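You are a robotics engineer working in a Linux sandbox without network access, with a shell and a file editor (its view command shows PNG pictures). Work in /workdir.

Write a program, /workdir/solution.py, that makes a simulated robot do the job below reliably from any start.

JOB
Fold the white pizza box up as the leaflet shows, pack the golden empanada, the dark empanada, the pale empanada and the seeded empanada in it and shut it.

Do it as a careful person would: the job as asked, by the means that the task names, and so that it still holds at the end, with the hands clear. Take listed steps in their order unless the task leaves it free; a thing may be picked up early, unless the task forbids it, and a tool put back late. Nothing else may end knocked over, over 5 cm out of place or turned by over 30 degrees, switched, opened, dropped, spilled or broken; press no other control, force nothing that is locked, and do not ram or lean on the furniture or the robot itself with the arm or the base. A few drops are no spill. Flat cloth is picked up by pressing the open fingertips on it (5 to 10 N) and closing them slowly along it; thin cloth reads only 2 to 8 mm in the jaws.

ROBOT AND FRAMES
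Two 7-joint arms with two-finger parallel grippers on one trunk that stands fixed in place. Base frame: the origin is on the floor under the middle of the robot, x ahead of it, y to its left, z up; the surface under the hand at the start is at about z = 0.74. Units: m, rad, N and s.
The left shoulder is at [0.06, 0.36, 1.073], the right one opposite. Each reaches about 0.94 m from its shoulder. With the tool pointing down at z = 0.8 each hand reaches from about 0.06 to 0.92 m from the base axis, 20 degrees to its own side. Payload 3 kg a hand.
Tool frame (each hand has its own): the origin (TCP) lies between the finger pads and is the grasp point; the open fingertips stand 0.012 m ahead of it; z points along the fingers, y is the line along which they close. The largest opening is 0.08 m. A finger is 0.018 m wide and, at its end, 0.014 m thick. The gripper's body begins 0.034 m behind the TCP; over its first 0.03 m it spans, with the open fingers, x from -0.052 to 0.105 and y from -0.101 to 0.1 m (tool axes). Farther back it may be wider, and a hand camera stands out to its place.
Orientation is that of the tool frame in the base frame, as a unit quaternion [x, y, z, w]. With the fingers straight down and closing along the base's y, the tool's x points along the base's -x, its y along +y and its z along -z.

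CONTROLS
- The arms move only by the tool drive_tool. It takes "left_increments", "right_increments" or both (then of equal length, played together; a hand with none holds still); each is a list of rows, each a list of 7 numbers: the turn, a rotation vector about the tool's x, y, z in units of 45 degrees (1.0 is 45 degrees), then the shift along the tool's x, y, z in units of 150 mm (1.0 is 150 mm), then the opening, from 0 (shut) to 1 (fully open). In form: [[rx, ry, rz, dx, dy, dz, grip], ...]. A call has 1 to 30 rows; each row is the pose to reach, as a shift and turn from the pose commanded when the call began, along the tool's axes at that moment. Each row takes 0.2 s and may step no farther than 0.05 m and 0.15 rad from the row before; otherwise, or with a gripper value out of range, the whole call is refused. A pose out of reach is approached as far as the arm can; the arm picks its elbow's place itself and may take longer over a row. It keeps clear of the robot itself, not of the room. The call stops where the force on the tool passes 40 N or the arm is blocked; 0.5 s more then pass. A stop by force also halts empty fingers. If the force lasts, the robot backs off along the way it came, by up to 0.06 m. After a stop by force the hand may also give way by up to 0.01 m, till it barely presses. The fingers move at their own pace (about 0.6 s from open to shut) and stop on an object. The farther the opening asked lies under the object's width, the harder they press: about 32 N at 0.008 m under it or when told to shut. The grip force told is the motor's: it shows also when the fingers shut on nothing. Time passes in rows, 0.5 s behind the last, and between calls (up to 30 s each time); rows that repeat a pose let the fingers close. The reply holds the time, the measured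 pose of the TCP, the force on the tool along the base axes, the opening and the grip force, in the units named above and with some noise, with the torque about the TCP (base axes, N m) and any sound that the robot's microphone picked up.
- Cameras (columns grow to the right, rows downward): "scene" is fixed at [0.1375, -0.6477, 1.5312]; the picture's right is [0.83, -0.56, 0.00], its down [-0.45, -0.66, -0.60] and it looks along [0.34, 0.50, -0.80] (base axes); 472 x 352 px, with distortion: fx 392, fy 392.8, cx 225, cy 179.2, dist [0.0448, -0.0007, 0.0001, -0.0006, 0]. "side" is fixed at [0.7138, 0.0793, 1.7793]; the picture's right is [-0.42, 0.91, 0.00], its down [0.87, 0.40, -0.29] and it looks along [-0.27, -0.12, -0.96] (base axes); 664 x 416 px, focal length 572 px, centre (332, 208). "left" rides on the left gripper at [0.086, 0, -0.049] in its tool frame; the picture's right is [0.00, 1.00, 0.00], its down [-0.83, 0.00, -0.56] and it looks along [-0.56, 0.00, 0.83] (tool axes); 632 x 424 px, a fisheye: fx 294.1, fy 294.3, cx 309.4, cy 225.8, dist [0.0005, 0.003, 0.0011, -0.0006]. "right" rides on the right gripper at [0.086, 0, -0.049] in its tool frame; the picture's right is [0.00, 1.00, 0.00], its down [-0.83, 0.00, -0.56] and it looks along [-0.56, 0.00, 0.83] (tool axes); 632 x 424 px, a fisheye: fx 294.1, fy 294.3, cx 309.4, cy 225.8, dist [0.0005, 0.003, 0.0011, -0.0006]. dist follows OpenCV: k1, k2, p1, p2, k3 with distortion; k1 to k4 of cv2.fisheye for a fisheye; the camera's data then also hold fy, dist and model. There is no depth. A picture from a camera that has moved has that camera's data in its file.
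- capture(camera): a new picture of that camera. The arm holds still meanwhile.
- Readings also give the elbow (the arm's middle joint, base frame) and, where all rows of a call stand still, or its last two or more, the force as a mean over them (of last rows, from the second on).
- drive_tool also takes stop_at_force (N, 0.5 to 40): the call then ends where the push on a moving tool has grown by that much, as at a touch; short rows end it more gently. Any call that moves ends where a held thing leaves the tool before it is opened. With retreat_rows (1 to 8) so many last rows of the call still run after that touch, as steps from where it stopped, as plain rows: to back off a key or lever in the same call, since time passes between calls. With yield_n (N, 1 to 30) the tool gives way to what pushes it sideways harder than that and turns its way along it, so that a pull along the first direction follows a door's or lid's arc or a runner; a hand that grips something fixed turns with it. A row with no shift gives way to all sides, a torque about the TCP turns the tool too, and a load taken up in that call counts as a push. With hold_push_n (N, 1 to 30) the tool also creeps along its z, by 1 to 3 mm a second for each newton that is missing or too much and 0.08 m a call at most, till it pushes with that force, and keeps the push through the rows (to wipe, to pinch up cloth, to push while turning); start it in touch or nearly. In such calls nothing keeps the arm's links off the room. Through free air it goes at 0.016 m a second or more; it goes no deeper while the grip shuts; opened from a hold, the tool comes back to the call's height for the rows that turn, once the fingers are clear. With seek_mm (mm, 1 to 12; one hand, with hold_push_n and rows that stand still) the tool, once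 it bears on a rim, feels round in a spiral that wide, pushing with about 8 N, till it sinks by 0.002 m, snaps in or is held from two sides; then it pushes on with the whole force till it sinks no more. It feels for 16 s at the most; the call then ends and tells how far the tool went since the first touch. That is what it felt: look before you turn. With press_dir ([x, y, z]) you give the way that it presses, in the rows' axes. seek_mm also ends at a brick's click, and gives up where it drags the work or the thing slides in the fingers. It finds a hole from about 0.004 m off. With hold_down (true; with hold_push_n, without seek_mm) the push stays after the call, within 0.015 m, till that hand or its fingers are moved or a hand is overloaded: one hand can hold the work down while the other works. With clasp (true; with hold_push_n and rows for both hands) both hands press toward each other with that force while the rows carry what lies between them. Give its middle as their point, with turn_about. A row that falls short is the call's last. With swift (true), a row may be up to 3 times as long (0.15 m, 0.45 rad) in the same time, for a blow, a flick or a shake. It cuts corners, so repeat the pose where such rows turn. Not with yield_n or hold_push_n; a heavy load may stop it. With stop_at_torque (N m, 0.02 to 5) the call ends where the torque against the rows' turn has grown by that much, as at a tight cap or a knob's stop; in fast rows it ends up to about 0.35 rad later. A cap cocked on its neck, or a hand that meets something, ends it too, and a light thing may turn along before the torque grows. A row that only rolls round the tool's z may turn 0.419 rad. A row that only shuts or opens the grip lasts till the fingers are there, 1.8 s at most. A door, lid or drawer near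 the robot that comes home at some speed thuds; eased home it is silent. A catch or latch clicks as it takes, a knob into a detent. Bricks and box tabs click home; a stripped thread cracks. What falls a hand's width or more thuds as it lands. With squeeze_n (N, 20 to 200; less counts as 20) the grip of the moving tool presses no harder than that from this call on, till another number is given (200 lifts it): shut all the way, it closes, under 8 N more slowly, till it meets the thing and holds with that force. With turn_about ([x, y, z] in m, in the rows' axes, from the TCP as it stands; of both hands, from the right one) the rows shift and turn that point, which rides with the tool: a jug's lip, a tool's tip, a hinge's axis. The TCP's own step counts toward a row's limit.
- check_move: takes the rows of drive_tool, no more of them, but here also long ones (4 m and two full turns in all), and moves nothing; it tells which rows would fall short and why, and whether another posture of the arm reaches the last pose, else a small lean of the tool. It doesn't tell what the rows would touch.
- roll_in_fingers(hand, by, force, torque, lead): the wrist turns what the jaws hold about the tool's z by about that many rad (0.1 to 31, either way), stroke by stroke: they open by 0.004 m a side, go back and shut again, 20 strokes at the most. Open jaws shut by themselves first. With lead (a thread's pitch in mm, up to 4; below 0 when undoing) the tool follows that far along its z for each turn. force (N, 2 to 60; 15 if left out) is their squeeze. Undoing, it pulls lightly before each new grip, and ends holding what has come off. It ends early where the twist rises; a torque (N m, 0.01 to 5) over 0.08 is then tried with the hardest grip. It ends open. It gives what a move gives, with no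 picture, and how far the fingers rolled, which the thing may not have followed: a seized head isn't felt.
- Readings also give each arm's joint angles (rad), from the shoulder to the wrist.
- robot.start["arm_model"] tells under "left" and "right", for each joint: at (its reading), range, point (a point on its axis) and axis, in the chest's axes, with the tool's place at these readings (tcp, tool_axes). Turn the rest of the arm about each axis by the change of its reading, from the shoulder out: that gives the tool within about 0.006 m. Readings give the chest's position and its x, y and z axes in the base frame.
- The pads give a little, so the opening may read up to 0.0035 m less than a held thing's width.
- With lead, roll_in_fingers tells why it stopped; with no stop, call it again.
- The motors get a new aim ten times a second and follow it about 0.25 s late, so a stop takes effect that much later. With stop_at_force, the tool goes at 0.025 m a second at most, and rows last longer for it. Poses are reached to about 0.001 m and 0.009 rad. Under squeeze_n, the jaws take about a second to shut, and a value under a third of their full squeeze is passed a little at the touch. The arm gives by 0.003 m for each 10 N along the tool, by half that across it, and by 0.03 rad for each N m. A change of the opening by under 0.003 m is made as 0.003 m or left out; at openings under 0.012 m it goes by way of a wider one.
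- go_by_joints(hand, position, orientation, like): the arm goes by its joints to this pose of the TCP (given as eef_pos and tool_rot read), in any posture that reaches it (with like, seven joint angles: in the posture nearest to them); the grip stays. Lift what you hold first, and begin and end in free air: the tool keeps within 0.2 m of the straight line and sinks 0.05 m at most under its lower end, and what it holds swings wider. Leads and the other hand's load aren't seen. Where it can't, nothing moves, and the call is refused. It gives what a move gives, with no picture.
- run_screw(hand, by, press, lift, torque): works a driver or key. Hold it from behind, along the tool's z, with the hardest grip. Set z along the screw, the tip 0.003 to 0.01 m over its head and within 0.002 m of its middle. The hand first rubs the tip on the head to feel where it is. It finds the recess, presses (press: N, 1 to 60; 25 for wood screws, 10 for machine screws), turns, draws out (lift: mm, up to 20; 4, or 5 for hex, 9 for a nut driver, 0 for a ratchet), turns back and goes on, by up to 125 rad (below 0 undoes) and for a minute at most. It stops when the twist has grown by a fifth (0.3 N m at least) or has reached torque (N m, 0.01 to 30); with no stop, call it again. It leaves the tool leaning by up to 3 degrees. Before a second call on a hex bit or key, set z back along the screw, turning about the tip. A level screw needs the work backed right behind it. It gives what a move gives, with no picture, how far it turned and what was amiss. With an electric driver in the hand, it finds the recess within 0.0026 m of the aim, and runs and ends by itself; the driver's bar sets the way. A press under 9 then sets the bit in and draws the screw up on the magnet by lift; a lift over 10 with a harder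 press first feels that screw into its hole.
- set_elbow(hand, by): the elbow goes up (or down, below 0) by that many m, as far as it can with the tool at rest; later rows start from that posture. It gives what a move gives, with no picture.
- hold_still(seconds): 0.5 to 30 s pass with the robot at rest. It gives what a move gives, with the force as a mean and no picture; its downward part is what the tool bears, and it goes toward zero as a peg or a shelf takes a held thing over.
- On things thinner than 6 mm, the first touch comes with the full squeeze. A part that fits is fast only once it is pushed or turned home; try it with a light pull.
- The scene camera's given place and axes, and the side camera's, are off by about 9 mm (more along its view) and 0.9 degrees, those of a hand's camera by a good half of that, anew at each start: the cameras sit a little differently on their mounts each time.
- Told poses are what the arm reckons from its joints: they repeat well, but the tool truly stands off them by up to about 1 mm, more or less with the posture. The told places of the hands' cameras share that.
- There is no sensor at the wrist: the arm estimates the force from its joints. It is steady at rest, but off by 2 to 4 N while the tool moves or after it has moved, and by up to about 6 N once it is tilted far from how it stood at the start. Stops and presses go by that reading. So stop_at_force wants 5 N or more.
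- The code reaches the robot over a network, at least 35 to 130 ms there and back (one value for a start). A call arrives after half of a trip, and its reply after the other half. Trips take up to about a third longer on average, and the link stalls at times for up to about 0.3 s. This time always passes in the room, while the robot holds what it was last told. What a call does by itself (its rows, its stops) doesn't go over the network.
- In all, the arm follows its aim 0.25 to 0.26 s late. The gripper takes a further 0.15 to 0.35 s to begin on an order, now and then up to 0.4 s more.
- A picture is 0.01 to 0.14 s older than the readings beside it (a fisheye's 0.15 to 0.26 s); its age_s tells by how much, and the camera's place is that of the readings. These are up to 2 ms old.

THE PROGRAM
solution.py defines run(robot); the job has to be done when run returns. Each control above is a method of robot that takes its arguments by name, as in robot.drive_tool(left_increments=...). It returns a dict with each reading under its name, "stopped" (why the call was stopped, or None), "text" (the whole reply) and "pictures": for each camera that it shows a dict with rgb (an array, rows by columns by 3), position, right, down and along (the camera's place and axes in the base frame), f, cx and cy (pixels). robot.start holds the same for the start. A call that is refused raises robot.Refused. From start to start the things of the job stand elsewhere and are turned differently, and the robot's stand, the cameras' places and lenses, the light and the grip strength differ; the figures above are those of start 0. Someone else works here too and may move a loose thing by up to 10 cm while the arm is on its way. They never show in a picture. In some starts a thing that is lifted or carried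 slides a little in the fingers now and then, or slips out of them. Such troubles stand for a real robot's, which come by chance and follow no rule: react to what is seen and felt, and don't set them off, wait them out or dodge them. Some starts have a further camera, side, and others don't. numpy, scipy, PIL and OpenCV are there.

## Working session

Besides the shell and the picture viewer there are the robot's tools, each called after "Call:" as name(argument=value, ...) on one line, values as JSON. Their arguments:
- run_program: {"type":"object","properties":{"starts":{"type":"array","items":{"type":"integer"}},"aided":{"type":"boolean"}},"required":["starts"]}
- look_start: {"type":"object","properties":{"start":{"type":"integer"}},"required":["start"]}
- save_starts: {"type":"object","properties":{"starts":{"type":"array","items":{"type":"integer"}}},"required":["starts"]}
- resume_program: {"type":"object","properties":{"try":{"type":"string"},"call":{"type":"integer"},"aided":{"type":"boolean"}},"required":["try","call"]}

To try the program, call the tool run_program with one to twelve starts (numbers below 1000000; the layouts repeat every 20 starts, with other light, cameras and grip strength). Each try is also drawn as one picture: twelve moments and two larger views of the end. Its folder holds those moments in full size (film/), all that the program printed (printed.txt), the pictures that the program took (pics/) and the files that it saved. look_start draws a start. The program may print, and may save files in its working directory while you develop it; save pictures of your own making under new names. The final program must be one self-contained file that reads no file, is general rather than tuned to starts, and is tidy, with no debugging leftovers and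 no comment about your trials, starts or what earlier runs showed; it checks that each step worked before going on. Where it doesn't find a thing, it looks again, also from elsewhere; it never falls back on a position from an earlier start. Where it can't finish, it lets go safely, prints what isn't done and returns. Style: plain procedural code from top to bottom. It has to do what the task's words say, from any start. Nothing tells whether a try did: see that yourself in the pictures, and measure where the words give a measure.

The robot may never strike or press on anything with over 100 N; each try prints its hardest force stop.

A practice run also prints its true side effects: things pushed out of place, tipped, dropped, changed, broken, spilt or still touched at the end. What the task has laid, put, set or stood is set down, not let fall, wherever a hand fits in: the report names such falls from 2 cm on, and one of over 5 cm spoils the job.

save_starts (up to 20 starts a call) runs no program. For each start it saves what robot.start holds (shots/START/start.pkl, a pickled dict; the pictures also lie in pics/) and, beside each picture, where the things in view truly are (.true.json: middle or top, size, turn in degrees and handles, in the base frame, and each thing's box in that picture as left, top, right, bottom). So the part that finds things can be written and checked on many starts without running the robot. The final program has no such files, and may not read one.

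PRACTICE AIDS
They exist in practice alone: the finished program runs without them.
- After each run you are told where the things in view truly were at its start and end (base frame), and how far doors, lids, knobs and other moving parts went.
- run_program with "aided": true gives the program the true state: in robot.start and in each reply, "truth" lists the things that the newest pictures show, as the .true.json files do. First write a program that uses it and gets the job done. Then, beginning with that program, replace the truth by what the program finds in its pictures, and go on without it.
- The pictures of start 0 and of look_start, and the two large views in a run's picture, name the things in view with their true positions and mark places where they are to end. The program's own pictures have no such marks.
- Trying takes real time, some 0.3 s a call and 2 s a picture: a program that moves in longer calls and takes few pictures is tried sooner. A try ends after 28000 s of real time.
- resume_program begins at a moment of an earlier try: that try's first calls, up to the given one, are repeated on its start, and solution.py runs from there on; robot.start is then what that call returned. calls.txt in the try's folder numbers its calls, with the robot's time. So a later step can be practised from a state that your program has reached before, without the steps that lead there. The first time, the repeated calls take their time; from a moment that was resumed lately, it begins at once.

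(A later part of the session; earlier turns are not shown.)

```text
truly, parts that move: white pizza box left side turns from 90 (shut) to 0 (open) degrees: 0 at the start, 0 to 150.3 on the way, 89.7 at the end; white pizza box left front ear turns from 90 (shut) to 0 (open) degrees: -0 at the start, -42.4 to 142.9 on the way, 89.6 at the end; white pizza box left back ear turns from 90 (shut) to 0 (open) degrees: 0 at the start, -42.4 to 149.8 on the way, 89.5 at the end; white pizza box front wall turns from 90 (shut) to 0 (open) degrees: -0 at the start, -0 to 90.8 on the way, 89.5 at the end; white pizza box wall top turns from 90 (shut) to 0 (open) degrees: -0 at the start, -0.1 to 98 on the way, 80.3 at the end; white pizza box inner wall turns from 90 (shut) to 0 (open) degrees: -0 at the start, -0 to 110.6 on the way, 98.8 at the end; white pizza box back wall turns from 90 (shut) to 0 (open) degrees: -0 at the start, -0.7 to 90.5 on the way, 87.7 at the end; white pizza box left lid wing turns from 90 (shut) to 0 (open) degrees: 0 at the start, 0 to 156.7 on the way, 89.9 at the end

start 32: the program ran to its end; ended at 767 s after 451 calls; force stops 0; side effects: none; picture: runs/071_start32/film.png
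truly, at the start (base frame, m): white pizza box middle [0.387, -0.203, 0.741], turned -177.0 degrees; golden empanada middle [0.463, 0.184, 0.767], turned -44.0 degrees; white pizza box inside top [0.387, -0.204, 0.743], turned -177.0 degrees; dark empanada middle [0.413, 0.122, 0.767], turned -37.0 degrees; pale empanada middle [0.556, 0.105, 0.767], turned -35.0 degrees; seeded empanada middle [0.503, 0.045, 0.767], turned -42.0 degrees; white pizza box back wall middle [0.394, -0.32, 0.741], turned to -0.0 degrees (shut 90.0, open 0.0); white pizza box left side middle [0.514, -0.196, 0.741], turned to 0.0 degrees (shut 90.0, open 0.0); white pizza box left back ear middle [0.52, -0.312, 0.741], turned to 0.0 degrees (shut 90.0, open 0.0); white pizza box lid middle [0.4, -0.432, 0.741], turned to 0.0 degrees (shut 90.0, open 0.0); white pizza box front wall middle [0.381, -0.086, 0.741], turned to -0.0 degrees (shut 90.0, open 0.0); white pizza box left lid wing middle [0.517, -0.429, 0.741], turned to 0.0 degrees (shut 90.0, open 0.0); white pizza box left front ear middle [0.508, -0.078, 0.741], turned to -0.0 degrees (shut 90.0, open 0.0); white pizza box right side middle [0.26, -0.21, 0.741], turned to 0.0 degrees (shut 90.0, open 0.0); white pizza box right back ear middle [0.267, -0.326, 0.741], turned to 0.0 degrees (shut 90.0, open 0.0); serving board middle [0.481, 0.113, 0.747], turned -130.0 degrees
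truly, at the end (base frame, m): white pizza box middle [0.443, -0.262, 0.742], turned 178.0 degrees; golden empanada middle [0.463, 0.184, 0.767], turned -44.0 degrees; white pizza box inside top [0.443, -0.264, 0.743], turned 178.0 degrees; dark empanada middle [0.413, 0.122, 0.767], turned -37.0 degrees; pale empanada middle [0.556, 0.105, 0.767], turned -35.0 degrees; seeded empanada middle [0.503, 0.045, 0.767], turned -42.0 degrees; white pizza box left back ear middle [0.516, -0.353, 0.769], turned to 87.9 degrees (shut 90.0, open 0.0); white pizza box left side middle [0.547, -0.265, 0.767], turned to 85.9 degrees (shut 90.0, open 0.0); white pizza box right back ear middle [0.366, -0.349, 0.768], turned to 87.5 degrees (shut 90.0, open 0.0); white pizza box back wall middle [0.44, -0.379, 0.741], turned to 0.0 degrees (shut 90.0, open 0.0); white pizza box left front ear middle [0.52, -0.173, 0.769], turned to 84.7 degrees (shut 90.0, open 0.0); white pizza box right side middle [0.341, -0.259, 0.767], turned to 86.9 degrees (shut 90.0, open 0.0); leaflet middle [0.759, -0.308, 0.873], turned -102.0 degrees; white pizza box right front ear middle [0.372, -0.167, 0.769], turned to 81.9 degrees (shut 90.0, open 0.0); white pizza box lid middle [0.436, -0.491, 0.741], turned to 0.0 degrees (shut 90.0, open 0.0); white pizza box left lid wing middle [0.553, -0.498, 0.742], turned to 0.2 degrees (shut 90.0, open 0.0)
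truly, parts that move: white pizza box back wall turns from 90 (shut) to 0 (open) degrees: -0 at the start, -0.4 to 0.3 on the way, 0 at the end; white pizza box left side turns from 90 (shut) to 0 (open) degrees: 0 at the start, 0 to 146.7 on the way, 85.9 at the end; white pizza box left back ear turns from 90 (shut) to 0 (open) degrees: 0 at the start, -27.9 to 150 on the way, 87.9 at the end; white pizza box lid turns from 90 (shut) to 0 (open) degrees: 0 at the start, 0 to 0.1 on the way, 0 at the end; white pizza box front wall turns from 90 (shut) to 0 (open) degrees: -0 at the start, -1.2 to 0.3 on the way, -0 at the end; white pizza box left lid wing turns from 90 (shut) to 0 (open) degrees: 0 at the start, 0 to 0.3 on the way, 0.2 at the end; white pizza box left front ear turns from 90 (shut) to 0 (open) degrees: -0 at the start, -27.9 to 144.4 on the way, 84.7 at the end; white pizza box right side turns from 90 (shut) to 0 (open) degrees: 0 at the start, 0 to 146.8 on the way, 86.9 at the end
Given up, as the box does not get to its place for the front. Not done: front wall, wings and flap, back wall, packing, shutting the lid.

start 29: the program ran to its end; ended at 1171 s after 645 calls; force stops 0; side effects: none; picture: runs/071_start29/film.png
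truly, at the start (base frame, m): white pizza box middle [0.634, -0.238, 0.742], turned 162.0 degrees; golden empanada middle [0.71, 0.08, 0.767], turned 179.0 degrees; white pizza box inside top [0.634, -0.239, 0.743], turned 162.0 degrees; dark empanada middle [0.704, 0.16, 0.767], turned -174.0 degrees; pale empanada middle [0.589, 0.075, 0.767], turned -172.0 degrees; seeded empanada middle [0.586, 0.155, 0.767], turned -179.0 degrees; white pizza box right back ear middle [0.478, -0.311, 0.742], turned to 0.0 degrees (shut 90.0, open 0.0); white pizza box back wall middle [0.599, -0.35, 0.742], turned to -0.0 degrees (shut 90.0, open 0.0); white pizza box right side middle [0.513, -0.199, 0.742], turned to -0.0 degrees (shut 90.0, open 0.0); white pizza box right lid wing middle [0.452, -0.424, 0.742], turned to 0.0 degrees (shut 90.0, open 0.0); white pizza box lid middle [0.565, -0.456, 0.741], turned to 0.0 degrees (shut 90.0, open 0.0); serving board middle [0.648, 0.12, 0.747], turned 93.0 degrees; white pizza box left back ear middle [0.72, -0.388, 0.742], turned to 0.0 degrees (shut 90.0, open 0.0); white pizza box right front ear middle [0.549, -0.087, 0.742], turned to -0.0 degrees (shut 90.0, open 0.0); white pizza box front wall middle [0.67, -0.126, 0.742], turned to -0.0 degrees (shut 90.0, open 0.0); white pizza box left side middle [0.755, -0.276, 0.742], turned to -0.0 degrees (shut 90.0, open 0.0)
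truly, at the end (base frame, m): white pizza box middle [0.502, -0.079, 0.741], turned -176.0 degrees; golden empanada middle [0.546, -0.114, 0.756], turned 179.0 degrees; white pizza box inside top [0.502, -0.081, 0.743], turned -176.0 degrees; dark empanada middle [0.463, -0.118, 0.756], turned 1.0 degrees; pale empanada middle [0.544, -0.044, 0.756], turned -176.0 degrees; seeded empanada middle [0.459, -0.049, 0.756], turned 1.0 degrees; white pizza box lid middle [0.502, -0.086, 0.789], turned to 94.1 degrees (shut 90.0, open 0.0); white pizza box wall top middle [0.496, 0.009, 0.793], turned to 80.5 degrees (shut 90.0, open 0.0); white pizza box right lid wing middle [0.406, -0.089, 0.769], turned to 91.4 degrees (shut 90.0, open 0.0); white pizza box right side middle [0.4, -0.085, 0.767], turned to 89.6 degrees (shut 90.0, open 0.0); white pizza box right front ear middle [0.424, 0.005, 0.767], turned to 89.6 degrees (shut 90.0, open 0.0); white pizza box inner wall middle [0.497, 0.006, 0.769], turned to 98.5 degrees (shut 90.0, open 0.0); white pizza box lid flap middle [0.497, 0.001, 0.765], turned to 85.8 degrees (shut 90.0, open 0.0); white pizza box front wall middle [0.496, 0.013, 0.767], turned to 89.5 degrees (shut 90.0, open 0.0); white pizza box back wall middle [0.508, -0.171, 0.767], turned to 88.1 degrees (shut 90.0, open 0.0); white pizza box left lid wing middle [0.599, -0.077, 0.769], turned to 89.9 degrees (shut 90.0, open 0.0)
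truly, parts that move: white pizza box right back ear turns from 90 (shut) to 0 (open) degrees: 0 at the start, -30.4 to 148.9 on the way, 89.5 at the end; white pizza box back wall turns from 90 (shut) to 0 (open) degrees: -0 at the start, -0.6 to 90.5 on the way, 88.1 at the end; white pizza box right side turns from 90 (shut) to 0 (open) degrees: -0 at the start, -0 to 147.4 on the way, 89.6 at the end; white pizza box right lid wing turns from 90 (shut) to 0 (open) degrees: 0 at the start, -0.1 to 154.4 on the way, 91.4 at the end; white pizza box lid turns from 90 (shut) to 0 (open) degrees: 0 at the start, -1.6 to 94.1 on the way, 94.1 at the end; white pizza box left back ear turns from 90 (shut) to 0 (open) degrees: 0 at the start, -33.6 to 148.5 on the way, 89.7 at the end; white pizza box right front ear turns from 90 (shut) to 0 (open) degrees: -0 at the start, -30.5 to 144.7 on the way, 89.6 at the end; white pizza box front wall turns from 90 (shut) to 0 (open) degrees: -0 at the start, -0 to 90.6 on the way, 89.5 at the end

start 34: the program ran to its end; ended at 1265 s after 682 calls; force stops 0; side effects: none; picture: runs/071_start34/film.png
truly, at the start (base frame, m): white pizza box middle [0.554, -0.168, 0.741], turned 161.0 degrees; golden empanada middle [0.417, 0.132, 0.767], turned 70.0 degrees; white pizza box inside top [0.553, -0.169, 0.743], turned 161.0 degrees; dark empanada middle [0.495, 0.112, 0.767], turned 77.0 degrees; pale empanada middle [0.451, 0.248, 0.767], turned 79.0 degrees; seeded empanada middle [0.528, 0.225, 0.767], turned 72.0 degrees; serving board middle [0.475, 0.178, 0.747], turned -16.0 degrees; white pizza box left back ear middle [0.637, -0.319, 0.741], turned to 0.0 degrees (shut 90.0,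 open 0.0); leaflet middle [0.848, -0.294, 0.873], turned -97.0 degrees; white pizza box left side middle [0.674, -0.208, 0.741], turned to 0.0 degrees (shut 90.0, open 0.0); white pizza box back wall middle [0.516, -0.279, 0.741], turned to -0.0 degrees (shut 90.0, open 0.0); white pizza box left lid wing middle [0.59, -0.426, 0.741], turned to 0.0 degrees (shut 90.0, open 0.0); white pizza box lid middle [0.481, -0.385, 0.741], turned to 0.0 degrees (shut 90.0, open 0.0); white pizza box left front ear middle [0.711, -0.097, 0.741], turned to -0.0 degrees (shut 90.0, open 0.0); white pizza box right front ear middle [0.471, -0.016, 0.741], turned to -0.0 degrees (shut 90.0, open 0.0); white pizza box front wall middle [0.591, -0.057, 0.741], turned to -0.0 degrees (shut 90.0, open 0.0)
truly, at the end (base frame, m): white pizza box middle [0.495, -0.094, 0.741], turned -175.0 degrees; golden empanada middle [0.541, -0.128, 0.756], turned 180.0 degrees; white pizza box inside top [0.495, -0.095, 0.743], turned -175.0 degrees; dark empanada middle [0.453, -0.134, 0.756], turned 2.0 degrees; seeded empanada middle [0.446, -0.067, 0.756], turned 5.0 degrees; white pizza box lid middle [0.496, -0.101, 0.789], turned to 94.5 degrees (shut 90.0, open 0.0); white pizza box wall top middle [0.488, -0.005, 0.793], turned to 82.1 degrees (shut 90.0, open 0.0); white pizza box right lid wing middle [0.4, -0.106, 0.769], turned to 93.7 degrees (shut 90.0, open 0.0); white pizza box right side middle [0.394, -0.102, 0.767], turned to 90.7 degrees (shut 90.0, open 0.0); serving board middle [0.475, 0.178, 0.747], turned -16.0 degrees; white pizza box right front ear middle [0.416, -0.011, 0.767], turned to 89.6 degrees (shut 90.0, open 0.0); white pizza box right back ear middle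 [0.43, -0.188, 0.767], turned to 89.5 degrees (shut 90.0, open 0.0); white pizza box inner wall middle [0.488, -0.009, 0.768], turned to 97.0 degrees (shut 90.0, open 0.0); white pizza box lid flap middle [0.488, -0.014, 0.765], turned to 85.3 degrees (shut 90.0, open 0.0); white pizza box front wall middle [0.488, -0.002, 0.767], turned to 89.5 degrees (shut 90.0, open 0.0); white pizza box back wall middle [0.502, -0.186, 0.767], turned to 87.7 degrees (shut 90.0, open 0.0)
truly, parts that move: white pizza box left back ear turns from 90 (shut) to 0 (open) degrees: 0 at the start, -36 to 149.1 on the way, 89.5 at the end; white pizza box left side turns from 90 (shut) to 0 (open) degrees: 0 at the start, 0 to 148.7 on the way, 89.6 at the end; white pizza box back wall turns from 90 (shut) to 0 (open) degrees: -0 at the start, -1.1 to 90.5 on the way, 87.7 at the end; white pizza box left lid wing turns from 90 (shut) to 0 (open) degrees: 0 at the start, 0 to 156.4 on the way, 89.7 at the end; white pizza box lid turns from 90 (shut) to 0 (open) degrees: 0 at the start, -0.7 to 94.5 on the way, 94.5 at the end; white pizza box left front ear turns from 90 (shut) to 0 (open) degrees: -0 at the start, -36.1 to 141 on the way, 89.6 at the end; white pizza box right front ear turns from 90 (shut) to 0 (open) degrees: -0 at the start, -42.8 to 144.4 on the way, 89.6 at the end; white pizza box front wall turns from 90 (shut) to 0 (open) degrees: -0 at the start, -0.1 to 90.8 on the way, 89.5 at the end

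start 35: the program ran to its end; ended at 1156 s after 637 calls; force stops 0; side effects: none; picture: runs/071_start35/film.png
truly, at the start (base frame, m): white pizza box middle [0.495, -0.256, 0.741], turned 166.0 degrees; golden empanada middle [0.452, 0.111, 0.767], turned 99.0 degrees; white pizza box inside top [0.494, -0.258, 0.743], turned 166.0 degrees; dark empanada middle [0.53, 0.13, 0.767], turned 106.0 degrees; pale empanada middle [0.426, 0.23, 0.767], turned 108.0 degrees; seeded empanada middle [0.505, 0.246, 0.767], turned 101.0 degrees; serving board middle [0.481, 0.179, 0.747], turned 13.0 degrees; white pizza box front wall middle [0.523, -0.142, 0.741], turned to -0.0 degrees (shut 90.0, open 0.0); white pizza box wall top middle [0.529, -0.114, 0.741], turned to -0.0 degrees (shut 90.0, open 0.0); white pizza box inner wall middle [0.536, -0.086, 0.741], turned to -0.0 degrees (shut 90.0, open 0.0); white pizza box right front ear middle [0.399, -0.112, 0.741], turned to -0.0 degrees (shut 90.0, open 0.0); white pizza box right side middle [0.371, -0.226, 0.741], turned to 0.0 degrees (shut 90.0, open 0.0); white pizza box left front ear middle [0.646, -0.172, 0.741], turned to -0.0 degrees (shut 90.0, open 0.0); white pizza box left side middle [0.618, -0.286, 0.741], turned to 0.0 degrees (shut 90.0, open 0.0); white pizza box back wall middle [0.467, -0.37, 0.741], turned to -0.0 degrees (shut 90.0, open 0.0); white pizza box right back ear middle [0.344, -0.339, 0.741], turned to 0.0 degrees (shut 90.0, open 0.0)
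truly, at the end (base frame, m): white pizza box middle [0.502, -0.078, 0.741], turned -176.0 degrees; golden empanada middle [0.552, -0.112, 0.756], turned -173.0 degrees; white pizza box inside top [0.502, -0.08, 0.743], turned -176.0 degrees; dark empanada middle [0.464, -0.118, 0.756], turned 2.0 degrees; pale empanada middle [0.545, -0.044, 0.756], turned -176.0 degrees; seeded empanada middle [0.458, -0.049, 0.756], turned 5.0 degrees; white pizza box lid middle [0.502, -0.085, 0.789], turned to 94.0 degrees (shut 90.0, open 0.0); white pizza box wall top middle [0.495, 0.01, 0.793], turned to 81.0 degrees (shut 90.0, open 0.0); white pizza box right lid wing middle [0.406, -0.09, 0.769], turned to 90.8 degrees (shut 90.0, open 0.0); white pizza box right side middle [0.4, -0.086, 0.767], turned to 89.6 degrees (shut 90.0, open 0.0); serving board middle [0.481, 0.179, 0.747], turned 13.0 degrees; white pizza box right front ear middle [0.423, 0.004, 0.767], turned to 89.6 degrees (shut 90.0, open 0.0); white pizza box right back ear middle [0.435, -0.172, 0.767], turned to 89.5 degrees (shut 90.0, open 0.0); white pizza box inner wall middle [0.496, 0.006, 0.768], turned to 98.1 degrees (shut 90.0, open 0.0); white pizza box lid flap middle [0.496, 0.002, 0.765], turned to 85.8 degrees (shut 90.0, open 0.0); white pizza box front wall middle [0.495, 0.013, 0.767], turned to 89.5 degrees (shut 90.0, open 0.0)
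truly, parts that move: white pizza box front wall turns from 90 (shut) to 0 (open) degrees: -0 at the start, -0 to 90.6 on the way, 89.5 at the end; white pizza box wall top turns from 90 (shut) to 0 (open) degrees: -0 at the start, -0 to 97.9 on the way, 81 at the end; white pizza box inner wall turns from 90 (shut) to 0 (open) degrees: -0 at the start, -0 to 109.3 on the way, 98.1 at the end; white pizza box right front ear turns from 90 (shut) to 0 (open) degrees: -0 at the start, -27.9 to 142.5 on the way, 89.6 at the end; white pizza box right side turns from 90 (shut) to 0 (open) degrees: 0 at the start, 0 to 146.7 on the way, 89.6 at the end; white pizza box left front ear turns from 90 (shut) to 0 (open) degrees: -0 at the start, -27.9 to 144.2 on the way, 89.6 at the end; white pizza box left side turns from 90 (shut) to 0 (open) degrees: 0 at the start, 0 to 146.7 on the way, 89.6 at the end; white pizza box back wall turns from 90 (shut) to 0 (open) degrees: -0 at the start, -0.3 to 90.5 on the way, 88.1 at the end

start 36: the program ran to its end; ended at 1182 s after 639 calls; force stops 0; side effects: none; picture: runs/071_start36/film.png
truly, at the start (base frame, m): white pizza box middle [0.476, -0.249, 0.741], turned 154.0 degrees; golden empanada middle [0.727, 0.209, 0.767], turned -131.0 degrees; white pizza box inside top [0.475, -0.251, 0.743], turned 154.0 degrees; dark empanada middle [0.662, 0.256, 0.767], turned -124.0 degrees; pale empanada middle [0.653, 0.113, 0.767], turned -122.0 degrees; seeded empanada middle [0.59, 0.162, 0.767], turned -129.0 degrees; white pizza box left front ear middle [0.642, -0.2, 0.741], turned to -0.0 degrees (shut 90.0, open 0.0); white pizza box left side middle [0.59, -0.306, 0.741], turned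 to 0.0 degrees (shut 90.0, open 0.0); white pizza box front wall middle [0.528, -0.144, 0.741], turned to -0.0 degrees (shut 90.0, open 0.0); white pizza box wall top middle [0.541, -0.118, 0.741], turned to -0.0 degrees (shut 90.0, open 0.0); leaflet middle [0.878, -0.288, 0.873], turned -78.0 degrees; serving board middle [0.656, 0.187, 0.747], turned 143.0 degrees; white pizza box inner wall middle [0.553, -0.093, 0.741], turned to -0.0 degrees (shut 90.0, open 0.0); white pizza box left back ear middle [0.538, -0.41, 0.741], turned to 0.0 degrees (shut 90.0, open 0.0); white pizza box back wall middle [0.424, -0.354, 0.741], turned to -0.0 degrees (shut 90.0, open 0.0); white pizza box right front ear middle [0.414, -0.088, 0.741], turned to -0.0 degrees (shut 90.0, open 0.0)
truly, at the end (base frame, m): white pizza box middle [0.501, -0.084, 0.741], turned -176.0 degrees; golden empanada middle [0.549, -0.118, 0.756], turned -178.0 degrees; white pizza box inside top [0.501, -0.085, 0.743], turned -176.0 degrees; dark empanada middle [0.457, -0.124, 0.756], turned 4.0 degrees; pale empanada middle [0.545, -0.049, 0.756], turned -178.0 degrees; seeded empanada middle [0.454, -0.056, 0.756], turned 0.0 degrees; white pizza box lid flap middle [0.521, -0.353, 0.885], turned to 78.3 degrees (shut 90.0, open 0.0); white pizza box right lid wing middle [0.419, -0.288, 0.836], turned to 91.3 degrees (shut 90.0, open 0.0); white pizza box lid middle [0.516, -0.289, 0.818], turned to -0.5 degrees (shut 90.0, open 0.0); white pizza box left lid wing middle [0.612, -0.274, 0.836], turned to 90.2 degrees (shut 90.0, open 0.0); serving board middle [0.656, 0.187, 0.747], turned 143.0 degrees; white pizza box wall top middle [0.495, 0.005, 0.793], turned to 80.2 degrees (shut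 90.0, open 0.0)
truly, parts that move: white pizza box left front ear turns from 90 (shut) to 0 (open) degrees: -0 at the start, -39.1 to 144.1 on the way, 89.6 at the end; white pizza box left side turns from 90 (shut) to 0 (open) degrees: 0 at the start, 0 to 149.4 on the way, 89.4 at the end; white pizza box front wall turns from 90 (shut) to 0 (open) degrees: -0 at the start, -0 to 90.7 on the way, 89.5 at the end; white pizza box wall top turns from 90 (shut) to 0 (open) degrees: -0 at the start, -0.3 to 97.9 on the way, 80.2 at the end; white pizza box inner wall turns from 90 (shut) to 0 (open) degrees: -0 at the start, -0.1 to 109.3 on the way, 98.9 at the end; white pizza box left back ear turns from 90 (shut) to 0 (open) degrees: 0 at the start, -39 to 149.5 on the way, 85.5 at the end; white pizza box back wall turns from 90 (shut) to 0 (open) degrees: -0 at the start, -0.7 to 34.5 on the way, 33.9 at the end; white pizza box right front ear turns from 90 (shut) to 0 (open) degrees: -0 at the start, -27.9 to 142.9 on the way, 89.6 at the end
Given up, as the empanadas do not get into the box. Not done: packing, shutting the lid.

start 37: the program ran to its end; ended at 1142 s after 641 calls; force stops 6, the hardest at 40 N; side effects: none; picture: runs/071_start37/film.png
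truly, at the start (base frame, m): white pizza box middle [0.524, -0.198, 0.741], turned -164.0 degrees; golden empanada middle [0.46, 0.299, 0.767], turned -23.0 degrees; white pizza box inside top [0.525, -0.2, 0.743], turned -164.0 degrees; dark empanada middle [0.436, 0.223, 0.767], turned -16.0 degrees; pale empanada middle [0.575, 0.257, 0.767], turned -14.0 degrees; seeded empanada middle [0.547, 0.183, 0.767], turned -21.0 degrees; serving board middle [0.503, 0.238, 0.747], turned -109.0 degrees; white pizza box front wall middle [0.491, -0.086, 0.741], turned to -0.0 degrees (shut 90.0, open 0.0); white pizza box right side middle [0.402, -0.234, 0.741], turned to 0.0 degrees (shut 90.0, open 0.0); white pizza box wall top middle [0.483, -0.058, 0.741], turned to -0.0 degrees (shut 90.0, open 0.0); white pizza box back wall middle [0.557, -0.311, 0.741], turned to -0.0 degrees (shut 90.0, open 0.0); white pizza box left side middle [0.646, -0.163, 0.741], turned to 0.0 degrees (shut 90.0, open 0.0); white pizza box right front ear middle [0.369, -0.121, 0.741], turned to -0.0 degrees (shut 90.0, open 0.0); white pizza box inner wall middle [0.476, -0.031, 0.741], turned to -0.0 degrees (shut 90.0, open 0.0); white pizza box left front ear middle [0.613, -0.05, 0.741], turned to -0.0 degrees (shut 90.0, open 0.0); white pizza box right back ear middle [0.435, -0.346, 0.741], turned to 0.0 degrees (shut 90.0, open 0.0)
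truly, at the end (base frame, m): white pizza box middle [0.501, -0.083, 0.741], turned -176.0 degrees; golden empanada middle [0.476, 0.272, 0.767], turned -24.0 degrees; white pizza box inside top [0.502, -0.085, 0.743], turned -176.0 degrees; dark empanada middle [0.433, 0.218, 0.767], turned -15.0 degrees; pale empanada middle [0.575, 0.257, 0.767], turned -14.0 degrees; seeded empanada middle [0.547, 0.182, 0.767], turned -21.0 degrees; white pizza box lid flap middle [0.52, -0.353, 0.887], turned to 74.0 degrees (shut 90.0, open 0.0); white pizza box right lid wing middle [0.419, -0.287, 0.837], turned to 90.6 degrees (shut 90.0, open 0.0); serving board middle [0.503, 0.238, 0.747], turned -109.0 degrees; white pizza box lid middle [0.516, -0.288, 0.819], turned to -0.3 degrees (shut 90.0, open 0.0); white pizza box left lid wing middle [0.612, -0.273, 0.837], turned to 90.3 degrees (shut 90.0, open 0.0); white pizza box wall top middle [0.495, 0.005, 0.793], turned to 80.6 degrees (shut 90.0, open 0.0)
truly, parts that move: white pizza box front wall turns from 90 (shut) to 0 (open) degrees: -0 at the start, -1.4 to 90.7 on the way, 89.5 at the end; white pizza box right side turns from 90 (shut) to 0 (open) degrees: 0 at the start, 0 to 148.1 on the way, 90.4 at the end; white pizza box wall top turns from 90 (shut) to 0 (open) degrees: -0 at the start, -0.1 to 98.2 on the way, 80.6 at the end; white pizza box back wall turns from 90 (shut) to 0 (open) degrees: -0 at the start, -3.6 to 34.2 on the way, 34.2 at the end; white pizza box left side turns from 90 (shut) to 0 (open) degrees: 0 at the start, 0 to 146.8 on the way, 89 at the end; white pizza box right front ear turns from 90 (shut) to 0 (open) degrees: -0 at the start, -33.5 to 143.6 on the way, 89.6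 at the end; white pizza box inner wall turns from 90 (shut) to 0 (open) degrees: -0 at the start, -0 to 110.4 on the way, 98.5 at the end; white pizza box left front ear turns from 90 (shut) to 0 (open) degrees: -0 at the start, -27.9 to 141.6 on the way, 89.6 at the end
Given up, as the empanadas do not get into the box. Not done: packing, shutting the lid.

start 38: the program ran to its end; ended at 1130 s after 596 calls; force stops 0; side effects: none; picture: runs/071_start38/film.png
truly, at the start (base frame, m): white pizza box middle [0.542, -0.082, 0.741], turned 177.0 degrees; golden empanada middle [0.731, 0.349, 0.767], turned -169.0 degrees; white pizza box inside top [0.542, -0.084, 0.743], turned 177.0 degrees; dark empanada middle [0.708, 0.426, 0.767], turned -162.0 degrees; pale empanada middle [0.613, 0.318, 0.767], turned -160.0 degrees; seeded empanada middle [0.594, 0.396, 0.767], turned -167.0 degrees; white pizza box left side middle [0.669, -0.088, 0.741], turned to 0.0 degrees (shut 90.0, open 0.0); white pizza box left front ear middle [0.675, 0.029, 0.741], turned to -0.0 degrees (shut 90.0, open 0.0); white pizza box front wall middle [0.548, 0.035, 0.741], turned to -0.0 degrees (shut 90.0, open 0.0); white pizza box wall top middle [0.55, 0.064, 0.741], turned to -0.0 degrees (shut 90.0, open 0.0); white pizza box left back ear middle [0.663, -0.205, 0.741], turned to 0.0 degrees (shut 90.0, open 0.0); white pizza box inner wall middle [0.551, 0.092, 0.741], turned to -0.0 degrees (shut 90.0, open 0.0); white pizza box back wall middle [0.537, -0.199, 0.741], turned to -0.0 degrees (shut 90.0, open 0.0); serving board middle [0.662, 0.375, 0.747], turned 105.0 degrees; leaflet middle [0.959, -0.05, 0.873], turned -91.0 degrees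; white pizza box right side middle [0.415, -0.076, 0.741], turned to 0.0 degrees (shut 90.0, open 0.0)
truly, at the end (base frame, m): white pizza box middle [0.503, -0.084, 0.741], turned -176.0 degrees; golden empanada middle [0.551, -0.119, 0.756], turned -174.0 degrees; white pizza box inside top [0.503, -0.086, 0.743], turned -176.0 degrees; dark empanada middle [0.459, -0.125, 0.756], turned 3.0 degrees; pale empanada middle [0.545, -0.051, 0.756], turned -176.0 degrees; seeded empanada middle [0.456, -0.057, 0.756], turned 2.0 degrees; white pizza box lid middle [0.503, -0.091, 0.789], turned to 94.0 degrees (shut 90.0, open 0.0); white pizza box wall top middle [0.496, 0.004, 0.793], turned to 79.4 degrees (shut 90.0, open 0.0); white pizza box right lid wing middle [0.406, -0.095, 0.769], turned to 90.1 degrees (shut 90.0, open 0.0); white pizza box right side middle [0.401, -0.091, 0.767], turned to 89.9 degrees (shut 90.0, open 0.0); white pizza box right front ear middle [0.424, -0.001, 0.767], turned to 89.6 degrees (shut 90.0, open 0.0); white pizza box inner wall middle [0.497, 0.001, 0.769], turned to 99.7 degrees (shut 90.0, open 0.0); white pizza box lid flap middle [0.497, -0.004, 0.765], turned to 85.9 degrees (shut 90.0, open 0.0); white pizza box back wall middle [0.509, -0.176, 0.767], turned to 88.1 degrees (shut 90.0, open 0.0); white pizza box front wall middle [0.496, 0.008, 0.767], turned to 89.5 degrees (shut 90.0, open 0.0); white pizza box left lid wing middle [0.599, -0.081, 0.769], turned to 90.5 degrees (shut 90.0, open 0.0)
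truly, parts that move: white pizza box left side turns from 90 (shut) to 0 (open) degrees: 0 at the start, 0 to 146.9 on the way, 89.6 at the end; white pizza box left front ear turns from 90 (shut) to 0 (open) degrees: -0 at the start, -28.1 to 144.9 on the way, 89.6 at the end; white pizza box front wall turns from 90 (shut) to 0 (open) degrees: -0 at the start, -0 to 90.7 on the way, 89.5 at the end; white pizza box wall top turns from 90 (shut) to 0 (open) degrees: -0 at the start, -0.2 to 97.9 on the way, 79.4 at the end; white pizza box left back ear turns from 90 (shut) to 0 (open) degrees: 0 at the start, -28 to 149.7 on the way, 89.5 at the end; white pizza box inner wall turns from 90 (shut) to 0 (open) degrees: -0 at the start, -0 to 108.8 on the way, 99.7 at the end; white pizza box back wall turns from 90 (shut) to 0 (open) degrees: -0 at the start, -0.4 to 90.5 on the way, 88.1 at the end; white pizza box right side turns from 90 (shut) to 0 (open) degrees: 0 at the start, 0 to 146.8 on the way, 89.9 at the end

start 20: the program ran to its end; ended at 1098 s after 604 calls; force stops 0; side effects: none; picture: runs/071_start20/film.png
truly, at the start (base frame, m): white pizza box middle [0.485, -0.126, 0.741], turned 156.0 degrees; golden empanada middle [0.522, 0.342, 0.767], turned -68.0 degrees; white pizza box inside top [0.485, -0.127, 0.743], turned 156.0 degrees; dark empanada middle [0.451, 0.305, 0.767], turned -61.0 degrees; pale empanada middle [0.575, 0.232, 0.767], turned -59.0 degrees; seeded empanada middle [0.503, 0.198, 0.767], turned -66.0 degrees; serving board middle [0.51, 0.269, 0.747], turned -154.0 degrees; white pizza box left side middle [0.601, -0.178, 0.741], turned to 0.0 degrees (shut 90.0, open 0.0); white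 pizza box front wall middle [0.534, -0.019, 0.741], turned to -0.0 degrees (shut 90.0, open 0.0); white pizza box left front ear middle [0.649, -0.071, 0.741], turned to -0.0 degrees (shut 90.0, open 0.0); leaflet middle [0.793, -0.141, 0.873], turned -92.0 degrees; white pizza box wall top middle [0.545, 0.007, 0.741], turned to -0.0 degrees (shut 90.0, open 0.0); white pizza box back wall middle [0.437, -0.233, 0.741], turned to -0.0 degrees (shut 90.0, open 0.0); white pizza box left back ear middle [0.553, -0.285, 0.741], turned to 0.0 degrees (shut 90.0, open 0.0); white pizza box inner wall middle [0.557, 0.033, 0.741], turned to -0.0 degrees (shut 90.0, open 0.0); white pizza box right side middle [0.369, -0.073, 0.741], turned to 0.0 degrees (shut 90.0, open 0.0)
truly, at the end (base frame, m): white pizza box middle [0.504, -0.081, 0.741], turned -176.0 degrees; golden empanada middle [0.553, -0.116, 0.756], turned 179.0 degrees; white pizza box inside top [0.504, -0.083, 0.743], turned -176.0 degrees; dark empanada middle [0.462, -0.121, 0.756], turned 4.0 degrees; pale empanada middle [0.549, -0.046, 0.756], turned -175.0 degrees; seeded empanada middle [0.457, -0.053, 0.756], turned 1.0 degrees; white pizza box lid middle [0.505, -0.088, 0.789], turned to 94.5 degrees (shut 90.0, open 0.0); serving board middle [0.51, 0.269, 0.747], turned -154.0 degrees; white pizza box wall top middle [0.498, 0.007, 0.793], turned to 80.2 degrees (shut 90.0, open 0.0); white pizza box right lid wing middle [0.408, -0.093, 0.769], turned to 91.2 degrees (shut 90.0, open 0.0); white pizza box right side middle [0.403, -0.089, 0.767], turned to 90.5 degrees (shut 90.0, open 0.0); white pizza box right front ear middle [0.426, 0.002, 0.767], turned to 89.6 degrees (shut 90.0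, open 0.0); white pizza box right back ear middle [0.438, -0.175, 0.767], turned to 89.5 degrees (shut 90.0, open 0.0); white pizza box inner wall middle [0.498, 0.003, 0.769], turned to 98.9 degrees (shut 90.0, open 0.0); white pizza box lid flap middle [0.498, -0.001, 0.765], turned to 85.3 degrees (shut 90.0, open 0.0); white pizza box front wall middle [0.497, 0.01, 0.767], turned to 89.5 degrees (shut 90.0, open 0.0)
truly, parts that move: white pizza box left side turns from 90 (shut) to 0 (open) degrees: 0 at the start, 0 to 149.3 on the way, 89.6 at the end; white pizza box front wall turns from 90 (shut) to 0 (open) degrees: -0 at the start, -1.6 to 90.6 on the way, 89.5 at the end; white pizza box left front ear turns from 90 (shut) to 0 (open) degrees: -0 at the start, -38.4 to 142.7 on the way, 89.6 at the end; white pizza box wall top turns from 90 (shut) to 0 (open) degrees: -0 at the start, -0 to 97.9 on the way, 80.2 at the end; white pizza box back wall turns from 90 (shut) to 0 (open) degrees: -0 at the start, -0.4 to 90.5 on the way, 87.7 at the end; white pizza box left back ear turns from 90 (shut) to 0 (open) degrees: 0 at the start, -38.3 to 150.1 on the way, 89.5 at the end; white pizza box inner wall turns from 90 (shut) to 0 (open) degrees: -0 at the start, -0 to 109 on the way, 98.9 at the end; white pizza box right side turns from 90 (shut) to 0 (open) degrees: 0 at the start, 0 to 148.8 on the way, 90.5 at the end

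start 21: the program ran to its end; ended at 475 s after 286 calls; force stops 0; side effects: none; picture: runs/071_start21/film.png
truly, at the start (base frame, m): white pizza box middle [0.455, -0.273, 0.741], turned 171.0 degrees; golden empanada middle [0.431, 0.119, 0.767], turned 117.0 degrees; white pizza box inside top [0.455, -0.275, 0.743], turned 171.0 degrees; dark empanada middle [0.499, 0.161, 0.767], turned 124.0 degrees; pale empanada middle [0.37, 0.224, 0.767], turned 126.0 degrees; seeded empanada middle [0.439, 0.263, 0.767], turned 119.0 degrees; white pizza box left front ear middle [0.598, -0.176, 0.741], turned to -0.0 degrees (shut 90.0, open 0.0); white pizza box front wall middle [0.473, -0.157, 0.741], turned to -0.0 degrees (shut 90.0, open 0.0); white pizza box wall top middle [0.477, -0.129, 0.741], turned to -0.0 degrees (shut 90.0, open 0.0); white pizza box left side middle [0.581, -0.292, 0.741], turned to 0.0 degrees (shut 90.0, open 0.0); serving board middle [0.438, 0.192, 0.747], turned 31.0 degrees; white pizza box inner wall middle [0.481, -0.101, 0.741], turned to -0.0 degrees (shut 90.0, open 0.0); leaflet middle [0.791, -0.179, 0.873], turned -92.0 degrees; white pizza box right front ear middle [0.347, -0.138, 0.741], turned to -0.0 degrees (shut 90.0, open 0.0); white pizza box left back ear middle [0.564, -0.408, 0.741], turned to 0.0 degrees (shut 90.0, open 0.0); white pizza box back wall middle [0.438, -0.389, 0.741], turned to -0.0 degrees (shut 90.0, open 0.0)
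truly, at the end (base frame, m): white pizza box middle [0.448, -0.203, 0.742], turned 152.0 degrees; golden empanada middle [0.431, 0.119, 0.767], turned 117.0 degrees; white pizza box inside top [0.447, -0.204, 0.743], turned 152.0 degrees; dark empanada middle [0.499, 0.161, 0.767], turned 124.0 degrees; pale empanada middle [0.37, 0.224, 0.767], turned 126.0 degrees; seeded empanada middle [0.439, 0.263, 0.767], turned 119.0 degrees; white pizza box right side middle [0.357, -0.155, 0.767], turned to 87.0 degrees (shut 90.0, open 0.0); white pizza box right front ear middle [0.406, -0.048, 0.767], turned to -13.6 degrees (shut 90.0, open 0.0); white pizza box right back ear middle [0.297, -0.254, 0.767], turned to -13.6 degrees (shut 90.0, open 0.0); white pizza box left side middle [0.539, -0.251, 0.767], turned to 87.3 degrees (shut 90.0, open 0.0); white pizza box front wall middle [0.503, -0.099, 0.742], turned to 0.0 degrees (shut 90.0, open 0.0); white pizza box back wall middle [0.393, -0.307, 0.741], turned to -0.0 degrees (shut 90.0, open 0.0); white pizza box wall top middle [0.517, -0.074, 0.742], turned to 0.0 degrees (shut 90.0, open 0.0); white pizza box left front ear middle [0.6, -0.152, 0.767], turned to -14.5 degrees (shut 90.0, open 0.0); white pizza box left back ear middle [0.491, -0.357, 0.767], turned to -14.5 degrees (shut 90.0, open 0.0); white pizza box inner wall middle [0.53, -0.049, 0.742], turned to -0.0 degrees (shut 90.0, open 0.0)
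truly, parts that move: white pizza box left front ear turns from 90 (shut) to 0 (open) degrees: -0 at the start, -31.8 to -0 on the way, -14.5 at the end; white pizza box front wall turns from 90 (shut) to 0 (open) degrees: -0 at the start, -0 to -0 on the way, 0 at the end; white pizza box wall top turns from 90 (shut) to 0 (open) degrees: -0 at the start, -0 to -0 on the way, 0 at the end; white pizza box left side turns from 90 (shut) to 0 (open) degrees: 0 at the start, 0 to 147.7 on the way, 87.3 at the end; white pizza box inner wall turns from 90 (shut) to 0 (open) degrees: -0 at the start, -0 to -0 on the way, -0 at the end; white pizza box right front ear turns from 90 (shut) to 0 (open) degrees: -0 at the start, -29.5 to 0.1 on the way, -13.6 at the end; white pizza box left back ear turns from 90 (shut) to 0 (open) degrees: 0 at the start, -31.7 to 0 on the way, -14.5 at the end; white pizza box back wall turns from 90 (shut) to 0 (open) degrees: -0 at the start, -0.1 to -0 on the way, -0 at the end
Given up, as the far wall does not stay as it should. Not done: side walls, ears, front wall, wings and flap, back wall, packing, shutting the lid.
```

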